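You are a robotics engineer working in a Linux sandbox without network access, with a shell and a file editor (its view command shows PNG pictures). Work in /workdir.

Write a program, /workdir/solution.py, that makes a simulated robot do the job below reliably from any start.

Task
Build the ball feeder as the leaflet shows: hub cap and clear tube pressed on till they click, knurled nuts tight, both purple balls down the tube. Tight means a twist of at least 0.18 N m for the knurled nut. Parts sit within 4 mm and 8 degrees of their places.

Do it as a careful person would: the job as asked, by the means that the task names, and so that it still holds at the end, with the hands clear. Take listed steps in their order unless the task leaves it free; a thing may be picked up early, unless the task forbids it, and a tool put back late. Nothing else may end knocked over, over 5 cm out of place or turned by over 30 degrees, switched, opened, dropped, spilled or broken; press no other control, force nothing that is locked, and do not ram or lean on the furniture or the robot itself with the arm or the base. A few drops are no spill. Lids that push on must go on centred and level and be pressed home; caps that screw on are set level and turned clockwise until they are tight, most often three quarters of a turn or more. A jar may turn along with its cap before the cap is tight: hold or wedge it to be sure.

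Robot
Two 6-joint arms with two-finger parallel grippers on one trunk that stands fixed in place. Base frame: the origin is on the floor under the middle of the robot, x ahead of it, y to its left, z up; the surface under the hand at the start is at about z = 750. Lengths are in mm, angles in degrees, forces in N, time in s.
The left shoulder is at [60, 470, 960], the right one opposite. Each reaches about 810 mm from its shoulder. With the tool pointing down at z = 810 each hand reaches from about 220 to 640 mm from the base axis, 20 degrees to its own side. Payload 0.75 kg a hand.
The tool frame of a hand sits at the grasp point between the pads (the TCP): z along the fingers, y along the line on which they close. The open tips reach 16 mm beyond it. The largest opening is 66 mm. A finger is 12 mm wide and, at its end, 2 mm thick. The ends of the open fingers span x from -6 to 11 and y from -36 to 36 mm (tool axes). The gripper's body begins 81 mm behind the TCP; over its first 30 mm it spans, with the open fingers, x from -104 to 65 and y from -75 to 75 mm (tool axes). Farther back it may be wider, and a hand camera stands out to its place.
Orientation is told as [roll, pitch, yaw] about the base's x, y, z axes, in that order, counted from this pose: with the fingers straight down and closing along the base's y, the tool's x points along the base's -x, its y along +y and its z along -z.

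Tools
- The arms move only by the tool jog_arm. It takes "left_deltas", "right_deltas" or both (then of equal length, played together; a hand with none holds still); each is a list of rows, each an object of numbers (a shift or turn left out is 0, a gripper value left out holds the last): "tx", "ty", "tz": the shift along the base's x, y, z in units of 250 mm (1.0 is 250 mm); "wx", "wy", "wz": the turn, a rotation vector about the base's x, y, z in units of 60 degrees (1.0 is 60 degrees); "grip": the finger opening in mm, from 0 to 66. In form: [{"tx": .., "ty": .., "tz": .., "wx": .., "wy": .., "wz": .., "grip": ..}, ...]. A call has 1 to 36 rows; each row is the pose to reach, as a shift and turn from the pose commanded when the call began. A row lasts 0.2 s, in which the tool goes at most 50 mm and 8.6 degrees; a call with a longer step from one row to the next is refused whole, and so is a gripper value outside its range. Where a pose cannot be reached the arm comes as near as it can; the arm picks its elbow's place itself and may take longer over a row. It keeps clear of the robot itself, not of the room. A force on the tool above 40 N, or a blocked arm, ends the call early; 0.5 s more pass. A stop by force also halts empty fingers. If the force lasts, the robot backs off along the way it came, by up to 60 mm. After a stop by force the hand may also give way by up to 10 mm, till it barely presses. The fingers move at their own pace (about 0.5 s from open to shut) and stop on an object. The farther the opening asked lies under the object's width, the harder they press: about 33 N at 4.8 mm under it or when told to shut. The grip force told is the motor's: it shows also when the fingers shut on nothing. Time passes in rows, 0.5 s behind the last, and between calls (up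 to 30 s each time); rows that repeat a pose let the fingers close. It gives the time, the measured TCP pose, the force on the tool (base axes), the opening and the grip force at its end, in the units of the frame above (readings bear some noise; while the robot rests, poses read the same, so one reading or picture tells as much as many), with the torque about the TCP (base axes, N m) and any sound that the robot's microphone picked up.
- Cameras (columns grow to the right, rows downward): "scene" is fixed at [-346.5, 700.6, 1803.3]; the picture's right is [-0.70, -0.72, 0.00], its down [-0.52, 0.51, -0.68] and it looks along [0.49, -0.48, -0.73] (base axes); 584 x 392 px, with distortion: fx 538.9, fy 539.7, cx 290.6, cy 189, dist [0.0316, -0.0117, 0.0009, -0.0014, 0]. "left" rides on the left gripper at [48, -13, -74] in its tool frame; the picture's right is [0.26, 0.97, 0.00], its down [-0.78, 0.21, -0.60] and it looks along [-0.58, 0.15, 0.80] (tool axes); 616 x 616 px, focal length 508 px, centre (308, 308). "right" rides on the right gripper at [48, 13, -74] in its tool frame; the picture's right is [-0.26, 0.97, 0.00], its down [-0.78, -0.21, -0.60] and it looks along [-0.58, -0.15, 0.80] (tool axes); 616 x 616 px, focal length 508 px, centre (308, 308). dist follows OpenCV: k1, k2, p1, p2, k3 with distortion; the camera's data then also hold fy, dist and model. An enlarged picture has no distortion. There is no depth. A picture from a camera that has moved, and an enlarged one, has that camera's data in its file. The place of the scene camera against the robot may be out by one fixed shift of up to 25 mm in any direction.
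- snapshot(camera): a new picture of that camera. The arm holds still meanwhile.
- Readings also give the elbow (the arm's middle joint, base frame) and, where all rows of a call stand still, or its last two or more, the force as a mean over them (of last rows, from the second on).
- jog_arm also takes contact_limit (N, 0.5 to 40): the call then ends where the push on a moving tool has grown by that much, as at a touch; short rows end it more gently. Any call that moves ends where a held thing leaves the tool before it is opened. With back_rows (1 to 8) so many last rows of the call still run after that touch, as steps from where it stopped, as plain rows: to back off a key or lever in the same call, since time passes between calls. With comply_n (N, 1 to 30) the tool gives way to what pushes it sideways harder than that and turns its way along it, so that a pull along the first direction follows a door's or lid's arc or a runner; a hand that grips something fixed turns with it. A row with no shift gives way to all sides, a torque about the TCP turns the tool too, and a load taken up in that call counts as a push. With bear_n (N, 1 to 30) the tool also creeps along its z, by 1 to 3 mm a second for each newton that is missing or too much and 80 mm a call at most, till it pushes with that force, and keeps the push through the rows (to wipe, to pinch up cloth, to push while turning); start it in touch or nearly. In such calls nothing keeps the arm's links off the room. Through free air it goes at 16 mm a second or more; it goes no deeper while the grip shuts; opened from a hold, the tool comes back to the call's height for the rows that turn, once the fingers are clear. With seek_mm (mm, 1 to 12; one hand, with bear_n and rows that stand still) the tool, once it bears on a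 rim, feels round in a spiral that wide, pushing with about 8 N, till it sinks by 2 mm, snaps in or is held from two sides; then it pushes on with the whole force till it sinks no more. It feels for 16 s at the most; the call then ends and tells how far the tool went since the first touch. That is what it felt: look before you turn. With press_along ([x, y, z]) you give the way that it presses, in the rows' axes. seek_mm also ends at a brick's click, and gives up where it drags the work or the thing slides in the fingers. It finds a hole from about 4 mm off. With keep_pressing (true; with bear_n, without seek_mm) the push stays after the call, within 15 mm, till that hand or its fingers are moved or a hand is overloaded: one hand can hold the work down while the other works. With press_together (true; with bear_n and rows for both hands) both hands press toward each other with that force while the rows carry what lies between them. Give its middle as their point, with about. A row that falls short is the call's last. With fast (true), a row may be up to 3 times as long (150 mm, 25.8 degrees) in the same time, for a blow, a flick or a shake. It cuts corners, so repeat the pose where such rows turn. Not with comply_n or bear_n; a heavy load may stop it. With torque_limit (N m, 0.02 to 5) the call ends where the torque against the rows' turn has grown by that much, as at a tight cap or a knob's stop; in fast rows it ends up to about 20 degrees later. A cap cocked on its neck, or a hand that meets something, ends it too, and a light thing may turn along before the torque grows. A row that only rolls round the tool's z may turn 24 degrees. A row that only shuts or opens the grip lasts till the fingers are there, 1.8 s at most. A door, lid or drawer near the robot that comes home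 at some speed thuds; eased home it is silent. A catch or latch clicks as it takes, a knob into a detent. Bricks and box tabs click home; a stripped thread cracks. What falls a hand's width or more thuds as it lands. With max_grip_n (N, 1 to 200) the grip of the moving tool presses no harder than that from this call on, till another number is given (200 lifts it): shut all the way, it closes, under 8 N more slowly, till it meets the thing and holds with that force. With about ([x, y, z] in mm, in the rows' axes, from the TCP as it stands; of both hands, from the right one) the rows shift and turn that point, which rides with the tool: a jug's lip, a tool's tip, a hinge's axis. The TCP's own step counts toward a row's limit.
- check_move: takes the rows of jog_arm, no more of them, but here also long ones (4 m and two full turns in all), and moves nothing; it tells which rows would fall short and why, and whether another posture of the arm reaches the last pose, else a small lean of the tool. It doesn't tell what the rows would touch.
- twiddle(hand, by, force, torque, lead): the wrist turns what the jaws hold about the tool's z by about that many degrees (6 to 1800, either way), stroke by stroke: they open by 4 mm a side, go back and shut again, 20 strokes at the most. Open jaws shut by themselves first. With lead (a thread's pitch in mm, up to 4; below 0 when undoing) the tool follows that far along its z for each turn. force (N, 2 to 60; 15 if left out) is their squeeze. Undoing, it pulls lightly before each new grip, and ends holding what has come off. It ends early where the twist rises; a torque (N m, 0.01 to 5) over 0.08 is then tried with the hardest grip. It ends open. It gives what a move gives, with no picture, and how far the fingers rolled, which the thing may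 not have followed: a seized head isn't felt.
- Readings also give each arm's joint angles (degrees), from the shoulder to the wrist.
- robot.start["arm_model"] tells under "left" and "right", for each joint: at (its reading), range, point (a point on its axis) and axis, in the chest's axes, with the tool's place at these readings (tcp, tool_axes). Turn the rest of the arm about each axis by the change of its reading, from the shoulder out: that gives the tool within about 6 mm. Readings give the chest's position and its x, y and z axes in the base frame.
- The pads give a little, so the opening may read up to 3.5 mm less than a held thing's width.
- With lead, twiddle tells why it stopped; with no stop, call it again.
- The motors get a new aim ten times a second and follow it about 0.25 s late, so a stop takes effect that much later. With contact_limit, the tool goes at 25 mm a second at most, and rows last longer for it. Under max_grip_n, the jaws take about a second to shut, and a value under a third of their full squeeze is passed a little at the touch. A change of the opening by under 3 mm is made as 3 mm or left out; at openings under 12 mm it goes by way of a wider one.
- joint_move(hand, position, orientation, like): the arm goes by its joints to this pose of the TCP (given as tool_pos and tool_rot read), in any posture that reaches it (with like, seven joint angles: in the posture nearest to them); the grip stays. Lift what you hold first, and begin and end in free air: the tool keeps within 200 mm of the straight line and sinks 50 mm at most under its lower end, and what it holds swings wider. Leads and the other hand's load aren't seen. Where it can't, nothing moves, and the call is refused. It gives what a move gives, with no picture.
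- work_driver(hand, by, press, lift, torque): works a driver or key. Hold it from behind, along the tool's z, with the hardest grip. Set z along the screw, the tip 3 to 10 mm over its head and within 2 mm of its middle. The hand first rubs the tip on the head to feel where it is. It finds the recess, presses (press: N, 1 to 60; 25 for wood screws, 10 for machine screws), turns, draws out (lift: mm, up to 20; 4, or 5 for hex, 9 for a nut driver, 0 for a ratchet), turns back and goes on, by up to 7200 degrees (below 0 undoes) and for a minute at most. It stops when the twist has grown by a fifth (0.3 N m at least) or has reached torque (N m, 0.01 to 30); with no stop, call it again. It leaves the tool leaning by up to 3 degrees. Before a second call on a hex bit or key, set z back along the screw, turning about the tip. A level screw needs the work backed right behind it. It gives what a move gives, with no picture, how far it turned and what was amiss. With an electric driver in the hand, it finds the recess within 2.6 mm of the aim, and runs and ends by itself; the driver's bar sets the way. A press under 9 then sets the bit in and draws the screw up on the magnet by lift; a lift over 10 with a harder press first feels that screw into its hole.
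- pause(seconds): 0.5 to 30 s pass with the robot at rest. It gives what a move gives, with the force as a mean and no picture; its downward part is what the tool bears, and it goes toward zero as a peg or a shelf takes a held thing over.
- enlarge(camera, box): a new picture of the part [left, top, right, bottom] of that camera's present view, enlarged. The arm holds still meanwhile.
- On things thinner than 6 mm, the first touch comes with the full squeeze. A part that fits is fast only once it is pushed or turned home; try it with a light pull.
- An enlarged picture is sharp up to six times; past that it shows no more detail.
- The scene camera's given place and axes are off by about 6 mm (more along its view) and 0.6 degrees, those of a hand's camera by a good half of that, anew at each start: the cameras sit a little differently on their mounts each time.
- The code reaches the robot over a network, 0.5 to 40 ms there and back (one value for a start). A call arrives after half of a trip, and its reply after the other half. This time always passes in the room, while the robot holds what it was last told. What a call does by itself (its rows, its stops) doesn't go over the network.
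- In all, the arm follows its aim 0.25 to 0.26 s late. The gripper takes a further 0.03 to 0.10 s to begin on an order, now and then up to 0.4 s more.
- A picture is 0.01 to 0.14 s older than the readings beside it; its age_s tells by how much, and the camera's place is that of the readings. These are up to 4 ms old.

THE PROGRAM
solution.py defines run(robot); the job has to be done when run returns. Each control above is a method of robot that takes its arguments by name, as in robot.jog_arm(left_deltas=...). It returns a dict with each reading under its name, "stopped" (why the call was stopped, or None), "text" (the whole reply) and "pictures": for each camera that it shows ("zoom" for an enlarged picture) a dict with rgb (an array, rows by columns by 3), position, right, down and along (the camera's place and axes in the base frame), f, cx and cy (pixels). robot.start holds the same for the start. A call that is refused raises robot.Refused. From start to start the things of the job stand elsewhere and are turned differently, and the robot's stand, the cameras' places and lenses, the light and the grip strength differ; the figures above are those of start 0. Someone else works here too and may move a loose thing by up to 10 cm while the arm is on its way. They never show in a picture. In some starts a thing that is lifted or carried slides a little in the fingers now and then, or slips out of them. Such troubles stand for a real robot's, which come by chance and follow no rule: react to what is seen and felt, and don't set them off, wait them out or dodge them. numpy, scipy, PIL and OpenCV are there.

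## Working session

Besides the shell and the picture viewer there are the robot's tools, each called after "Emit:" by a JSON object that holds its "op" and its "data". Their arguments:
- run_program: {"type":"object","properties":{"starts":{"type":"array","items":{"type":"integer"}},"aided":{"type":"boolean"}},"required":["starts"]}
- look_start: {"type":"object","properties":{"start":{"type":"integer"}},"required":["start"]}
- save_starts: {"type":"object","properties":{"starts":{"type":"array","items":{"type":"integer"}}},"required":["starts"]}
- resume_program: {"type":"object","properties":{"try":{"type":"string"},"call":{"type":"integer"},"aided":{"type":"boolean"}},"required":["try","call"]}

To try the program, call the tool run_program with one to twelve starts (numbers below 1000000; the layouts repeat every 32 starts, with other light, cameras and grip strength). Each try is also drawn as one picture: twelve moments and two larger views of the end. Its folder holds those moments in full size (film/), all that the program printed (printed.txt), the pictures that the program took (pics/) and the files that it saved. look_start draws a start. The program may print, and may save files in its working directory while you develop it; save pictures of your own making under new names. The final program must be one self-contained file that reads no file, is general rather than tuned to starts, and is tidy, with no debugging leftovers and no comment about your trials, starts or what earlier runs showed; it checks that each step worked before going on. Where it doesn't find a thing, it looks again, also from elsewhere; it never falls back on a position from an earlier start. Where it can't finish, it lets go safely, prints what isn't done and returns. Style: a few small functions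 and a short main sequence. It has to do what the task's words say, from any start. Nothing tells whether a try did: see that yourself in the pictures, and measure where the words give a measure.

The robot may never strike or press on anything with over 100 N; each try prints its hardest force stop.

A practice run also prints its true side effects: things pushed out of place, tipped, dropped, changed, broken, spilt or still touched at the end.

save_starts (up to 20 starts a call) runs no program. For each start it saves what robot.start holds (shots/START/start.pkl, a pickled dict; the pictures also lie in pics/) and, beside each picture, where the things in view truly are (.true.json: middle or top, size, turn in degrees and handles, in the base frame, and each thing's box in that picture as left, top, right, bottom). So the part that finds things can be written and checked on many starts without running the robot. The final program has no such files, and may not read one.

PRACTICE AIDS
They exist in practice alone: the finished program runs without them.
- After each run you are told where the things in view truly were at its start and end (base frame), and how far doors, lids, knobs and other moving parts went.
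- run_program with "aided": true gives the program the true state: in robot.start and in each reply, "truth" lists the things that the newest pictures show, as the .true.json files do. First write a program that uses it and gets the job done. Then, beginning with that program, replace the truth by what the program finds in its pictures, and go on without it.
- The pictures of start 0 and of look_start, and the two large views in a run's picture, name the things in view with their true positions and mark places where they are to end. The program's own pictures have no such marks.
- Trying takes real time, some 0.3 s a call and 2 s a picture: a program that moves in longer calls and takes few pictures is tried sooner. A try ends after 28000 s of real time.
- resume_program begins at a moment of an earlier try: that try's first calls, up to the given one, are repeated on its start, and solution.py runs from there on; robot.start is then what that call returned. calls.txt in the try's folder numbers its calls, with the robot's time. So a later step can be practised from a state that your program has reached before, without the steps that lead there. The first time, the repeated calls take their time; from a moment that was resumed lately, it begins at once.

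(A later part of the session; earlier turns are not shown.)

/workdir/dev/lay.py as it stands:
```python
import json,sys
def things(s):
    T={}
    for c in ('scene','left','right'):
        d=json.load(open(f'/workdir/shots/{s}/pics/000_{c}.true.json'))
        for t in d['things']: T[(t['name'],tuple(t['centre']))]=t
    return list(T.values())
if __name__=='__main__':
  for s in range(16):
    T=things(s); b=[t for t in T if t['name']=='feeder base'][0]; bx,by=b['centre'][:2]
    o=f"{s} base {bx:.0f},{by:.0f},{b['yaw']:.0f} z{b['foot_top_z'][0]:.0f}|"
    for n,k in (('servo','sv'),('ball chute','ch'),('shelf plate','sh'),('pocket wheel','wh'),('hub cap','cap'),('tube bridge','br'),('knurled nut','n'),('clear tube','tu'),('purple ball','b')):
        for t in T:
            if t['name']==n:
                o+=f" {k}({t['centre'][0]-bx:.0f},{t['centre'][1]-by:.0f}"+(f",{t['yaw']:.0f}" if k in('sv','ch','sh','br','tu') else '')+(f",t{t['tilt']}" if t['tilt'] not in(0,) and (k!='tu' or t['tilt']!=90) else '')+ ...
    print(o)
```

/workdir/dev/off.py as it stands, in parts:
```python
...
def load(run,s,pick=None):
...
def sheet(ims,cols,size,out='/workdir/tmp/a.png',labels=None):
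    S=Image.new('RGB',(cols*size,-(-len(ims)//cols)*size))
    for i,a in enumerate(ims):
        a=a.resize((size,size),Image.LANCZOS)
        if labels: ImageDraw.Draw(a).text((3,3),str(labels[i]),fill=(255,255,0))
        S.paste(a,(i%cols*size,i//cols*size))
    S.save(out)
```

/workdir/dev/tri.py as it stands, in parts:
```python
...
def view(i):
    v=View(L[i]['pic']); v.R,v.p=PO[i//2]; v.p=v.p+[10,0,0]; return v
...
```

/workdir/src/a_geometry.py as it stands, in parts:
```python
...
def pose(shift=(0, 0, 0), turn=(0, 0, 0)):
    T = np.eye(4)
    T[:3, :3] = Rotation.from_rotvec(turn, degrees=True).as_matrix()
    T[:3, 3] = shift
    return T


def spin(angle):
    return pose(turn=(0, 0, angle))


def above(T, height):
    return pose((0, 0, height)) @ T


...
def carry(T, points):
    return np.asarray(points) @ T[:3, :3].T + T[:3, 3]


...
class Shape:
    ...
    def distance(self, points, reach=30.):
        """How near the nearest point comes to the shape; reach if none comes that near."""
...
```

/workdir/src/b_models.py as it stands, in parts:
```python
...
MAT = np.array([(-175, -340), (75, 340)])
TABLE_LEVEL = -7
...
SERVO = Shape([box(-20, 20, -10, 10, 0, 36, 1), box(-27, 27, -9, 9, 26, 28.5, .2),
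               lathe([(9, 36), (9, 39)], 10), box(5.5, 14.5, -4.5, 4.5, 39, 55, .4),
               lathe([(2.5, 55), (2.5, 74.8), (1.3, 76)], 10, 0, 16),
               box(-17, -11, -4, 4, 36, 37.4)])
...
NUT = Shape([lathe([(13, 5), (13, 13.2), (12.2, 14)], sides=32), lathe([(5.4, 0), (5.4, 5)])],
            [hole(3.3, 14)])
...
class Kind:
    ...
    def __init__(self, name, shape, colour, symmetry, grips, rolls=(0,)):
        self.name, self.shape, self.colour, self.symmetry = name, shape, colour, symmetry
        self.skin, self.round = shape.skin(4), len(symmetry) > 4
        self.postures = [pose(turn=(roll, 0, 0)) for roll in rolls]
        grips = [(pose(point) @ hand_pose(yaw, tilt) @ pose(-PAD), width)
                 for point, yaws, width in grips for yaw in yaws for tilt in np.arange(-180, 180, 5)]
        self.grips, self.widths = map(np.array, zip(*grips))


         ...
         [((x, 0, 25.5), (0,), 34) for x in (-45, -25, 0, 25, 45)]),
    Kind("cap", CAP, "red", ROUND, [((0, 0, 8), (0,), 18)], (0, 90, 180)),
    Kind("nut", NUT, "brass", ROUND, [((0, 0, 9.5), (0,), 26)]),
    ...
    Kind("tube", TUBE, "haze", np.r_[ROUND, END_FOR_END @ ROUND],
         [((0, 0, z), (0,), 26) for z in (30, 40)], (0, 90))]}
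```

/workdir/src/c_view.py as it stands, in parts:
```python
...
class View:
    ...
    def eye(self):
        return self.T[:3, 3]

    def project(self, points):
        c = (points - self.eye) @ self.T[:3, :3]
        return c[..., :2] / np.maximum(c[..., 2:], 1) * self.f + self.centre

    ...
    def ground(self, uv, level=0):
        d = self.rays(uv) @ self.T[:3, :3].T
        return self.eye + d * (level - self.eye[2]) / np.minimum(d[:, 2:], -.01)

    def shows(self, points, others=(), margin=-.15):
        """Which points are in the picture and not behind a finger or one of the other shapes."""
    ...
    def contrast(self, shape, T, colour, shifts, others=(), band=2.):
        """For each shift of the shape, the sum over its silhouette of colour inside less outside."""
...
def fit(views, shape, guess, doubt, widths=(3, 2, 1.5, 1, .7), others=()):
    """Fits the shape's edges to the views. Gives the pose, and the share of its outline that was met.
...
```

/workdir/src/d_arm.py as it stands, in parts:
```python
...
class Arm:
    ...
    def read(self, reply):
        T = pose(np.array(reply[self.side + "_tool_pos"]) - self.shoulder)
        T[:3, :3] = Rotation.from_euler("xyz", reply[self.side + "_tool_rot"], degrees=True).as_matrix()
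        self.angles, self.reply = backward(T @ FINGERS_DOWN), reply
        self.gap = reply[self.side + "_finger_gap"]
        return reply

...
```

View /workdir/tmp/a.png

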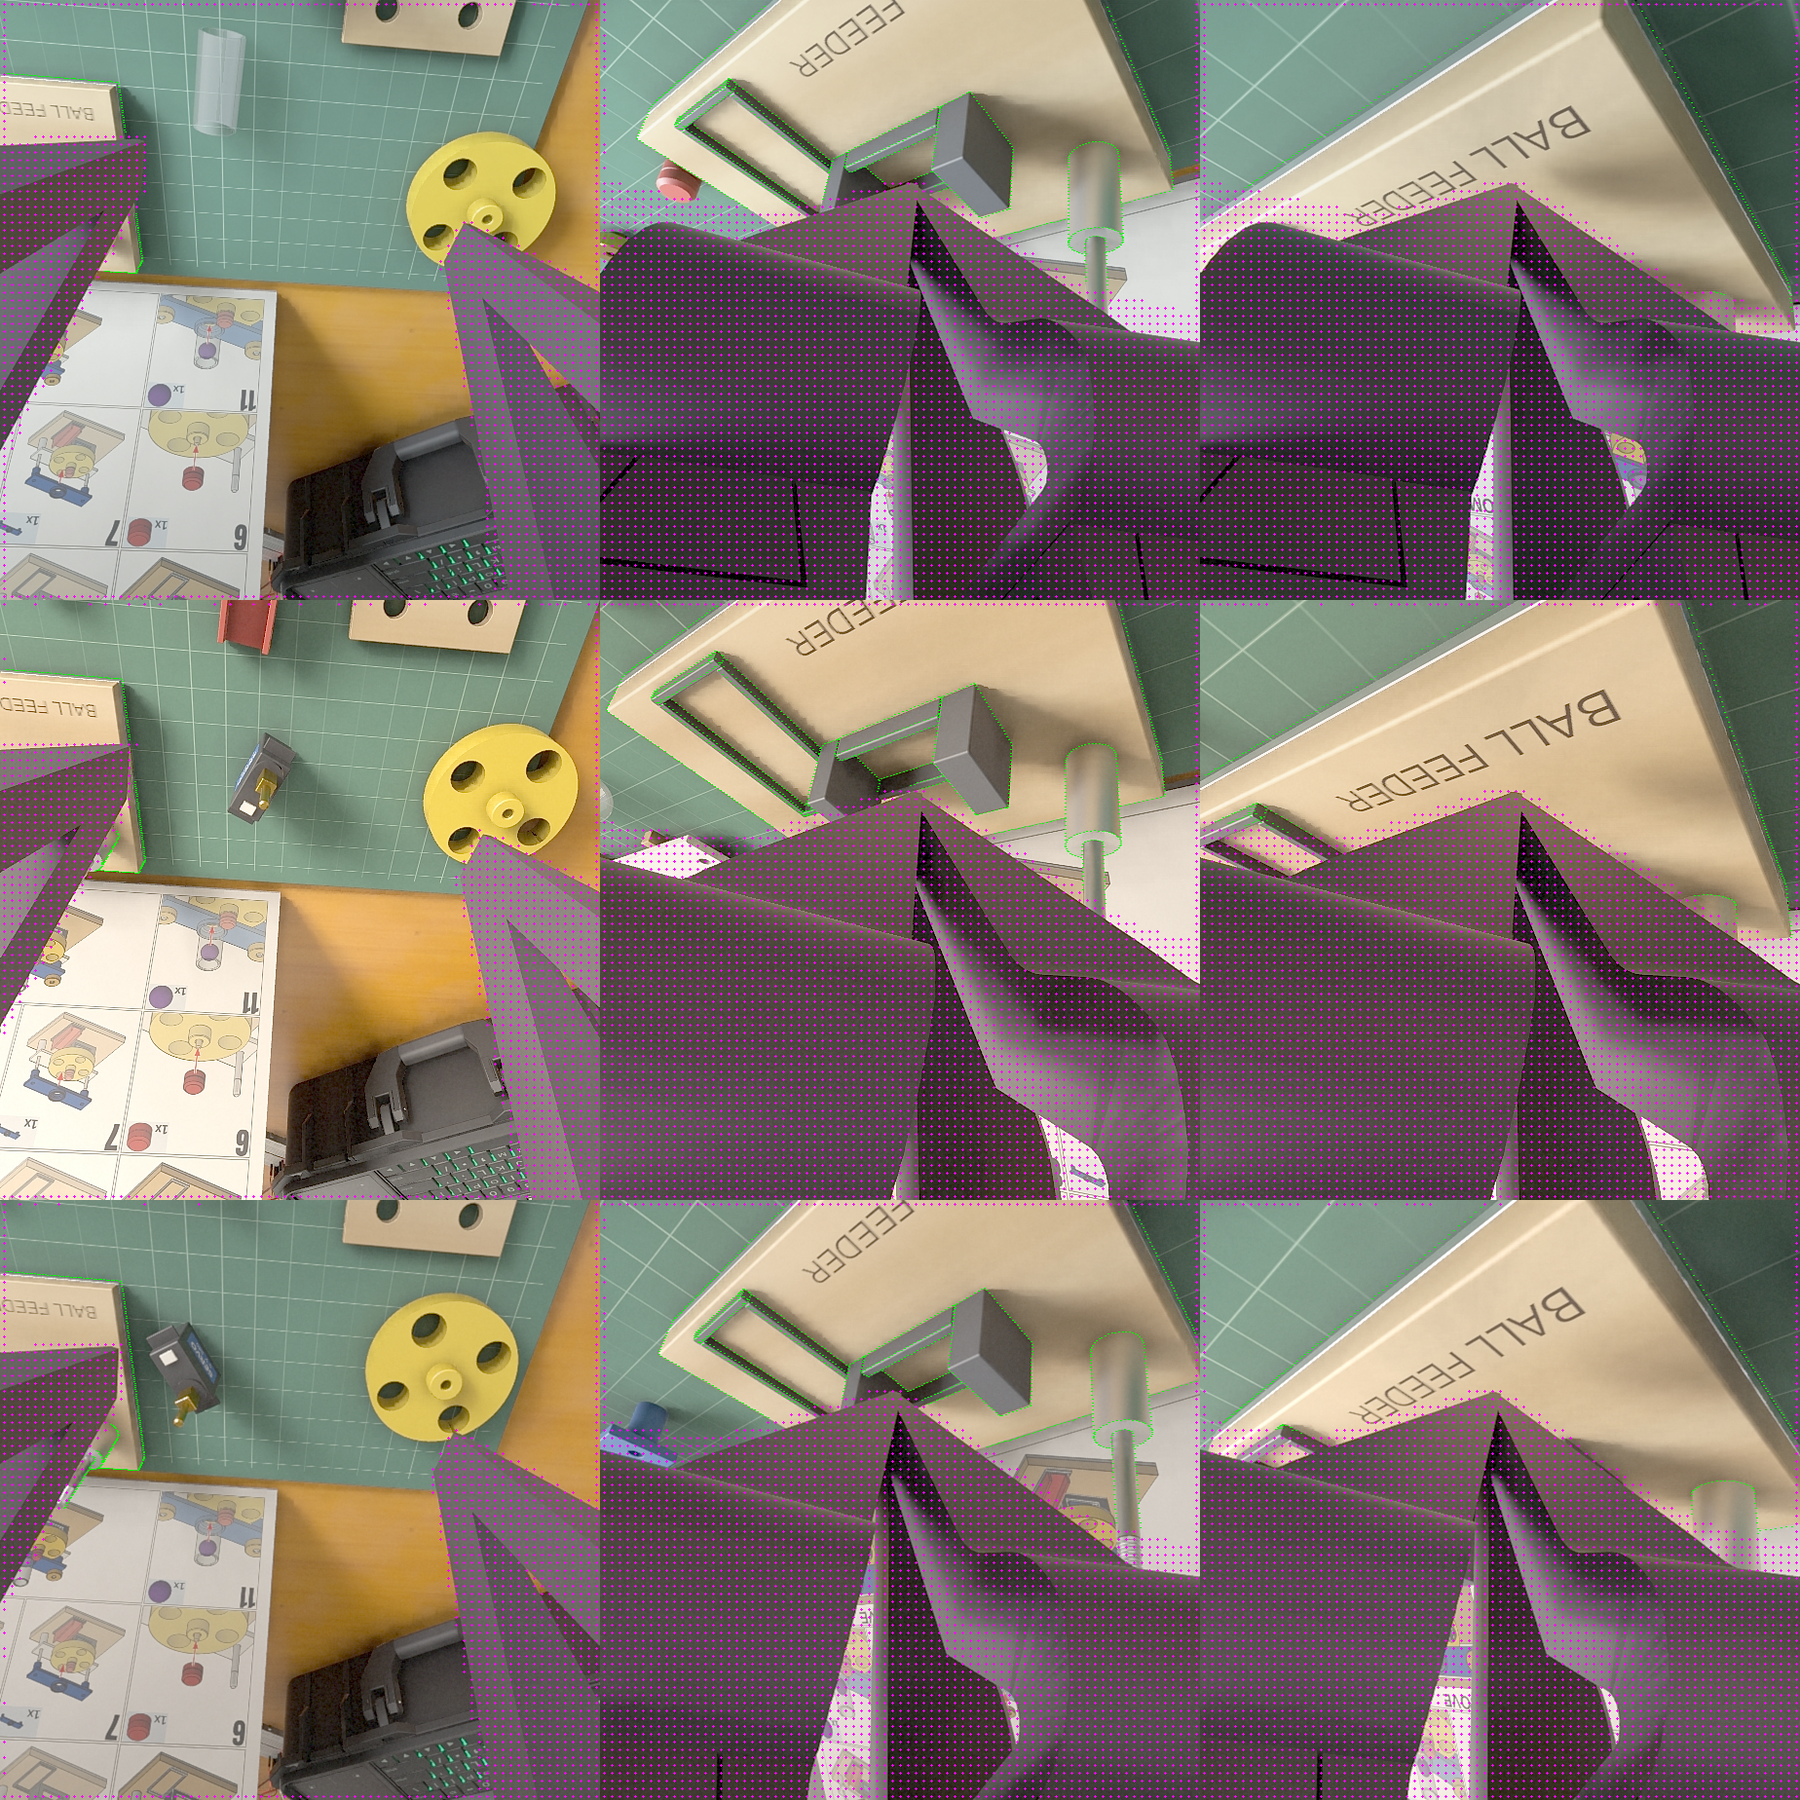

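```bash
cd /workdir; export OMP_NUM_THREADS=1
cat > src/cc_find.py <<'E'


# ---------------------------------------------------------------- finding the parts

WORK_AREA = np.array([(-192, -440), (105, 500)])


def floor_under(points):
    """The height of the mat or the table under each point."""
    on_mat = ((points[..., :2] > MAT[0]) & (points[..., :2] < MAT[1])).all(-1)
    return np.where(on_mat, 0, TABLE_LEVEL)


def resting(shape, turn, spot):
    """The pose of the shape, turned so, with its middle over the spot and lying on the bench."""
    T = pose(np.r_[spot[:2], 0]) @ turn @ pose(-shape.middle)
    return above(T, floor_under(np.asarray(spot)) - carry(T, shape.corners)[:, 2].min())


def patch(reach, step, heights=(0,)):
    """Shifts that cover a square."""
    steps = np.arange(-reach, reach + .01, step)
    return np.array([(x, y, z) for x in steps for y in steps for z in heights])


def blobs(view, kind, others):
    """Spots on the bench where the view shows a patch of the kind's colour, with their areas."""
    size = np.sort(kind.shape.high - kind.shape.low)
    mask = cv2.morphologyEx(view.mask(kind.colour), cv2.MORPH_OPEN, np.ones((5, 5)))[2::4, 2::4] > 128
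    uv = np.argwhere(mask)[:, ::-1] * 4. + 2
    spots = view.ground(uv, size[0] / 2)
    keep = ((spots[:, :2] > WORK_AREA[0]) & (spots[:, :2] < WORK_AREA[1])).all(1)
    keep[keep] = view.shows(spots[keep], others, 2.5)
    mask[mask] = keep
    labels, spots = cv2.connectedComponents(mask.astype(np.uint8))[1][mask], spots[keep]
    areas = (4 * norm(spots - view.eye, axis=1) / view.f) ** 2 / size[1] / size[2]
    found = [(areas[labels == k].sum(), spots[labels == k].mean(0)) for k in np.unique(labels)]
    return [(area, spot) for area, spot in found if .12 < area < 3]


def match(views, kind, T, shifts, others):
    """The shift of the pose whose silhouette best parts the kind's colour from the rest."""
    sums = [view.contrast(kind.shape, T, kind.colour, shifts, others) for view in views]
    scores = sum(total for total, _ in sums) / (sum(count for _, count in sums) + kind.shape.radius)
    return scores.max(), pose(shifts[scores.argmax()]) @ T


def best_views(views, shape, T, others, count):
    """The views that show most of the shape, and show it largest."""
    points = carry(T, shape.corners[::len(shape.corners) // 24 + 1])
    worth = [view.shows(points, others).mean() ** 3 / norm(points[0] - view.eye) for view in views]
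    return [views[i] for i in np.argsort(worth)[::-1][:count] if worth[i] >= .05 * max(worth)]


def polish(views, kind, T, others, doubt=(5, 5, 4, 6, 6, 8)):
    """Fits the edges; the score is high when both colour and edges agree with the pose."""
    T, met = fit(views, kind.shape, T, doubt, (4, 3, 2, 1.5, 1, .7), others)
    return np.sqrt(met * max(match(views, kind, T, np.zeros((1, 3)), others)[0], 0)), T


def examine(views, kind, spot, others):
    """The best score and pose of a part of this kind near the spot, in any posture."""
    shape, results = kind.shape, [(0, None)]
    views = best_views(views, shape, resting(shape, np.eye(4), spot), others, 4)
    reach = 8 + shape.radius / 2
    for posture, chance in zip(kind.postures, kind.chances):
        span, guesses = 360 // len(kind.symmetry) if abs(posture[2, 2]) > .99 else 360, []
        for yaw in range(0, span, 12):
            T = resting(shape, spin(yaw) @ posture, spot)
            T = match(views[:2], kind, T, patch(reach, 2.5), others)[1]
            guesses.append(match(views, kind, T, patch(3, 1.5, (-7, -3.5, 0, 4, 8)), others))
        for rough, T in sorted(guesses, key=lambda guess: -guess[0])[:4]:
            if rough > max(.15, .6 * results[0][0]):
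                score, T = polish(views, kind, T, others)
                body = carry(T, (kind.skin + shape.middle) / 2)
                if all(other.distance(carry(inv(U), body), 1) > 0 for other, U in others):
                    results = sorted(results + [(score * chance, T)], key=lambda result: -result[0])
    return results[0]


def find(views, kind, others):
    """Scores and poses of what looks like a part of this kind, the best first."""
    seeds = sorted((blob for view in views for blob in blobs(view, kind, others)), key=lambda b: -b[0])
    spots, found = [], []
    for _, spot in seeds:
        if all(norm(spot[:2] - other[:2]) > .8 * kind.shape.radius for other in spots):
            score, T = examine(views, kind, spot, others)
            spots.append(spot)
            if score > .5:
                spots.append(carry(T, kind.shape.middle))
            if score > 0:
                found.append((score, T))
    return sorted(found, key=lambda result: -result[0])
E
python3 - <<'E'
s=open('src/b_models.py').read()
s=s.replace("""        self.postures = [pose(turn=(roll, 0, 0)) for roll in rolls]
""","""        self.postures = [pose(turn=(roll, 0, 0)) for roll in rolls]
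        self.chances = [1] + [.93] * (len(rolls) - 1)
""").replace("(0, 90, 180))","(0, 40, 90, 180))").replace("for z in (30, 40)], (0, 90))","for z in (30, 40)], (90, 0))")
open('src/b_models.py','w').write(s)
E
sed -i 's/print(o,.*/print(o,"|",[round(float(q),2) for q,T in F[n:n+3]])/' dev/t5.py
(python3 dev/t5.py 0 1 2 4 6 7 > tmp/o1.txt 2>&1 &  python3 dev/t5.py 9 10 11 12 14 15 > tmp/o2.txt 2>&1; wait); cat tmp/o1.txt tmp/o2.txt | sed 's/  */ /g; s/lean //g' | sort -s -k1,1 | grep -v start
```

```text
 ball 0.2s 0.91 [-0. 0. 0.2] 1/0 0.91 [0. 0.3 1.2] 2/0 | []
 ball 0.2s 0.92 [0. 0.4 0.1] 1/0 0.82 [ 0.1 0.2 -0.1] 1/0 | []
 ball 0.2s 0.96 [0.1 0.1 0.2] 2/0 0.92 [-59.1 327.5 0.1] 1/0 | []
 ball 0.2s 0.93 [ 0.4 0.1 -0.2] 2/0 0.86 [-0.1 0. 0.3] 1/0 | []
 ball 0.3s 0.94 [-0.1 0.1 0.5] 3/0 0.91 [-0.2 -0.1 0.6] 1/0 | []
 ball 0.2s 0.93 [0.1 0.1 0.6] 2/0 0.89 [-0. 0.3 1.1] 2/0 | []
 ball 0.2s 0.94 [-0.1 0.1 0.5] 2/0 0.92 [0.1 0. 0.2] 3/0 | []
 ball 0.3s 0.88 [-0.3 -0.3 2.4] 2/0 0.83 [ 0. -0. 0.3] 1/0 | []
 ball 0.2s 0.94 [0. 0.2 1.2] 1/0 0.86 [0. 0.1 0.3] 2/0 | []
 ball 0.2s 0.94 [ 0.1 0.2 -0.1] 0/0 0.88 [0.1 0.1 0.1] 2/0 | []
 ball 0.2s 0.96 [ 0. -0.1 0.4] 3/0 0.85 [-0.2 0.8 -1.3] 2/0 | []
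 ball 0.2s 0.89 [-0.5 -0.7 2.8] 2/0 | []
 bridge 0.7s 0.40 [ 1.3 -0.8 -5.3] 4/3 dyaw 177.7 | []
 bridge 0.6s 0.38 [ 2.8 -0.1 1. ] 5/0 dyaw 185.5 | []
 bridge 0.7s 0.78 [ 0.2 -0. 0.7] 3/3 dyaw 180.3 | []
 bridge 0.3s 0.71 [-0. 0.1 5.2] 3/0 dyaw 179.6 | []
 bridge 0.7s 0.41 [ 1.1 -0.2 0.4] 4/0 dyaw 184.4 | []
 bridge 0.7s 0.37 [1.6 0.7 2. ] 4/3 dyaw 2.6 | []
 bridge 0.7s 0.46 [ 2.6 -0.3 -1.4] 4/0 dyaw 181.8 | []
 bridge 0.7s 0.77 [ 0.1 -0.3 1. ] 0/0 dyaw 179.7 | []
 bridge 0.7s 0.60 [ 0. -0.8 0.7] 2/0 dyaw 178.2 | []
 bridge 0.7s 0.37 [ 3.2 -0.5 0.3] 6/0 dyaw 184.9 | []
 bridge 0.8s 0.35 [-0.9 -0.2 1.2] 2/0 dyaw 184.9 | []
 bridge 1.3s 0.65 [ 0.8 -0.1 0.7] 3/0 dyaw 181.0 | [0.29]
 cap 1.0s 0.94 [-0.1 -0. 0.1] 2/0 | []
 cap 1.8s 0.92 [-0.1 -0.1 -0.2] 2/0 | []
 cap 3.7s 0.93 [ 0.2 -0. -0.5] 1/0 | []
 cap 1.8s 0.88 [-0. -0.4 -0.3] 1/0 | []
 cap 2.0s 0.84 [-0.6 0.4 0.2] 33/36 | []
 cap 3.8s 0.94 [ 0. -0.4 0.1] 1/0 | []
 cap 3.5s 0.91 [-0.1 -0.1 -0.2] 2/0 | []
 cap 3.8s 0.84 [-0.4 -1.6 1.2] 97/90 | []
 cap 1.0s 0.95 [ 0.1 0.2 -0.1] 0/0 | []
 cap 1.0s 0.92 [-0.1 -0.1 0.2] 1/0 | []
 cap 1.0s 0.84 [-0.3 0.7 -0.1] 90/93 | [0.41]
 cap 2.8s 0.93 [0.3 0.3 0.4] 3/0 | [0.35]
 chute 1.2s 0.78 [-0. -0.1 -0.4] 0/0 dyaw -0.0 | []
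 chute 1.1s 0.76 [-0. 0.3 -0.4] 1/0 dyaw -0.5 | []
 chute 1.2s 0.76 [-0. 0.1 -0.1] 0/0 dyaw 0.3 | []
 chute 1.3s 0.74 [ 0.2 0.1 -0.4] 1/0 dyaw -0.2 | [0.25]
 chute 1.5s 0.73 [ 0. 0.3 -0.2] 1/0 dyaw -0.3 | [0.7, 0.21]
 chute 1.2s 0.73 [ 0.1 -0.1 -0.5] 0/0 dyaw 0.4 | [0.24]
 chute 1.0s 0.75 [ 0.4 0.1 -0.4] 1/0 dyaw -0.2 | [0.27]
 chute 1.2s 0.76 [ 0.1 0.2 -0.2] 2/0 dyaw -0.8 | []
 chute 1.2s 0.57 [-0.2 0.4 -0.1] 1/0 dyaw 1.4 | [0.26]
 chute 1.0s 0.67 [ 0.1 -0. 0. ] 1/0 dyaw 0.5 | []
 chute 1.2s 0.69 [-0. 0.2 -1.1] 0/0 dyaw 0.5 | [0.22]
 chute 1.2s 0.65 [ 0.1 0.3 -0.5] 1/0 dyaw 1.6 | [0.19]
 nut 0.6s 0.79 [0.1 0.5 0.6] 5/0 0.79 [0.3 0.4 0.1] 3/0 | [0.26, 0.25, 0.18]
 nut 0.5s 0.86 [ 0.2 0. -0.3] 3/0 0.81 [0.2 0.3 3.8] 2/0 | [0.22, 0.22]
 nut 0.6s 0.91 [ 0.3 -0.3 1.1] 5/0 0.87 [0.1 0.1 0.1] 4/0 | [0.25, 0.16]
 nut 0.5s 0.81 [ 0.1 0.1 -0.2] 2/0 0.81 [ 0.4 0.4 -0.7] 6/0 | [0.27, 0.18, 0.18]
 nut 0.7s 0.82 [ 0.3 0.2 -0.3] 5/0 0.70 [0.2 0.6 0. ] 4/0 | [0.68]
 nut 0.6s 0.79 [ 0.4 0.2 -0.2] 3/0 0.75 [ 0.1 -0.4 6.8] 7/0 | [0.22]
 nut 0.3s 0.82 [ 0.2 0.2 -0.1] 4/0 0.79 [ 0.4 -0.4 0.4] 5/0 | [0.18]
 nut 0.5s 0.80 [ 0.1 -0.4 1. ] 6/0 0.70 [ 0.3 0.1 -0.3] 3/0 | [0.24, 0.14]
 nut 0.5s 0.81 [ 0.2 -0.6 -1.8] 6/0 0.74 [ 0.3 0.3 -0.2] 3/0 | [0.26, 0.17]
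 nut 0.5s 0.83 [ 0.1 -0.8 -1.6] 6/0 0.63 [ 0.1 -0.1 5.8] 4/0 | [0.29, 0.18]
 nut 0.6s 0.89 [ 0.2 -0.4 -3.3] 2/0 0.79 [ 0.2 -0.2 -1.2] 1/0 | [0.22, 0.19]
 nut 0.5s 0.77 [-0. 0.5 -0.1] 6/0 0.74 [ 0. -0.1 0.2] 3/0 | [0.29]
 servo 7.1s 0.39 [-2.2 6.7 2.3] 1/0 dyaw -3.4 | [0.27, 0.25, 0.23]
 servo 8.9s 0.46 [ 0.1 0.2 -0.1] 0/0 dyaw -0.2 | [0.33, 0.3, 0.29]
 servo 8.9s 0.55 [ 0.4 1.3 -0.6] 1/0 dyaw 1.9 | [0.27, 0.27, 0.26]
 servo 8.4s 0.40 [-26.2 9.6 -21.5] 90/0 dyaw 5.3 | [0.3, 0.28, 0.25]
 servo 11.3s 0.55 [-0. 0.3 -0.1] 0/0 dyaw -0.2 | [0.27, 0.27, 0.27]
 servo 11.5s 0.54 [ 0.1 0.1 -0. ] 0/0 dyaw 0.1 | [0.31, 0.28, 0.27]
 servo 9.7s 0.56 [ 0.1 0. -0.4] 0/0 dyaw -1.2 | [0.31, 0.3, 0.29]
 servo 12.2s 0.59 [ 0.5 0.3 -0.5] 0/0 dyaw -0.2 | [0.3, 0.27, 0.25]
 servo 11.9s 0.41 [ -0.3 -12.5 9.8] 3/0 dyaw -5.0 | [0.36, 0.32, 0.29]
 servo 6.6s 0.69 [ 0.4 0.9 -0.4] 90/90 dyaw -0.1 | [0.39, 0.26, 0.23]
 servo 12.2s 0.62 [ 0.3 0.2 -0.3] 0/0 dyaw 0.6 | [0.34, 0.28, 0.27]
 servo 14.2s 0.58 [ 0.1 0.3 -0.2] 0/0 dyaw 0.1 | [0.3, 0.29, 0.26]
 shelf 1.7s 0.49 [-0.9 -0.4 1.7] 2/0 dyaw 177.5 | [0.3]
 shelf 1.3s 0.51 [ 0.3 -0.1 1.2] 3/0 dyaw 177.3 | [0.31, 0.27]
 shelf 1.7s 0.58 [-2.2 -0.8 5.4] 5/0 dyaw 180.0 | [0.31, 0.28]
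 shelf 2.0s 0.54 [-0.8 -0.3 2.7] 3/0 dyaw 178.6 | [0.22]
 shelf 1.2s 0.31 [ 51.9 -52.6 0.1] 1/0 dyaw 89.9 | []
 shelf 2.0s 0.47 [2.6 0.3 2.8] 3/0 dyaw 183.0 | [0.33]
 shelf 2.3s 0.29 [ 4.9 -29.7 -12.8] 1/0 dyaw 176.1 | []
 shelf 1.4s 0.44 [-0.1 -0.6 2.1] 1/0 dyaw 176.5 | [0.32]
 shelf 1.4s 0.52 [-0.2 0. 2. ] 2/0 dyaw 177.2 | [0.37, 0.21]
 shelf 1.9s 0.48 [-0.6 -0.3 1.6] 2/0 dyaw 177.0 | [0.26]
 shelf 1.9s 0.51 [-0.3 -0.3 2. ] 2/0 dyaw 177.0 | []
 shelf 2.5s 0.38 [ 4.6 -0. 0.3] 1/0 dyaw 185.1 | [0.17]
 tube 11.8s 0.84 [ 0.4 0.4 -1.6] 91/90 | [0.65, 0.58, 0.57]
 tube 14.3s 0.69 [-0.9 0.4 -0.9] 96/90 | [0.58, 0.37, 0.37]
 tube 11.9s 0.82 [ 0.6 -0.3 -1.5] 90/90 | [0.52, 0.49, 0.39]
 tube 11.8s 0.83 [ 0.3 0.2 -0.4] 90/90 | [0.55, 0.5, 0.4]
 tube 19.9s 0.83 [ 0.3 0.1 -1.4] 91/90 | [0.48, 0.4, 0.39]
 tube 18.9s 0.85 [ 0.2 0. -0.9] 91/90 | [0.66, 0.57, 0.56]
 tube 13.2s 0.71 [-0.1 0.9 -1.4] 90/90 | [0.65, 0.61, 0.58]
 tube 15.6s 0.80 [-0.2 0. -0.6] 89/90 | [0.78, 0.6, 0.38]
 tube 12.6s 0.84 [ 0.1 -0.4 -1.6] 88/90 | [0.67, 0.6, 0.59]
 tube 13.1s 0.85 [ 0.3 0.2 -1.4] 89/90 | [0.7, 0.58, 0.58]
 tube 15.7s 0.76 [ 1. 0.4 -1.6] 89/89 | [0.59, 0.58, 0.58]
 tube 16.1s 0.81 [-0.1 -0.4 -0.6] 90/90 | [0.56, 0.56, 0.55]
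 wheel 0.5s 0.85 [-0. 0.4 -0.2] 0/0 dyaw 42.0 | []
 wheel 0.6s 0.82 [-0.2 -0.1 0.7] 6/7 dyaw 125.3 | []
 wheel 0.6s 0.85 [ 0.2 0.4 -0.3] 0/0 dyaw -0.2 | []
 wheel 0.5s 0.73 [-0.2 0.1 0.3] 5/7 dyaw 37.5 | []
 wheel 0.9s 0.86 [-0. 0.1 0. ] 1/0 dyaw 233.5 | []
 wheel 0.9s 0.86 [ 0.1 0.2 -0.2] 0/0 dyaw 198.1 | []
 wheel 0.7s 0.85 [-0.2 -0.1 1.1] 6/7 dyaw -0.2 | []
 wheel 0.9s 0.83 [-0.1 -0.1 -0. ] 0/0 dyaw 68.5 | []
 wheel 0.5s 0.85 [ 0.1 0.3 -0.1] 0/0 dyaw 161.2 | []
 wheel 0.5s 0.80 [-0. -0.1 -0. ] 0/0 dyaw 78.5 | []
 wheel 0.8s 0.83 [ 0. 0.1 -0.2] 1/0 dyaw -15.8 | []
 wheel 0.9s 0.78 [-0.3 0.1 0.6] 1/0 dyaw 172.5 | []
```

```bash
cd /workdir; export OMP_NUM_THREADS=1
cat > dev/t6.py <<'E'
exec(open('/workdir/dev/off.py').read())
import lay
ims=[]
for s in (0,1,2,6,9,11,12,15):
    rec,V=load(10,s,lambda j,r:j<16); TT=lay.things(s); b=[t for t in TT if t['name']=='feeder base'][0]['centre']
    for name,col,sh,h in (('knurled nut','brass',NUT,45),('servo','black',SERVO,90)):
        c=np.array([t for t in TT if t['name']==name][0]['centre'])-(b[0],b[1],757)
        for v in best_views(V,sh,pose(c-sh.middle),[],2)[:2]:
            u=v.project(c); bx=(u[0]-h,u[1]-h,u[0]+h,u[1]+h)
            ims+=[Image.fromarray(v.rgb).crop(bx),Image.fromarray(v.mask(col)).convert('RGB').crop(bx)]
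sheet(ims,8,180)
E
python3 dev/t6.py
```

```text
(no output)
```

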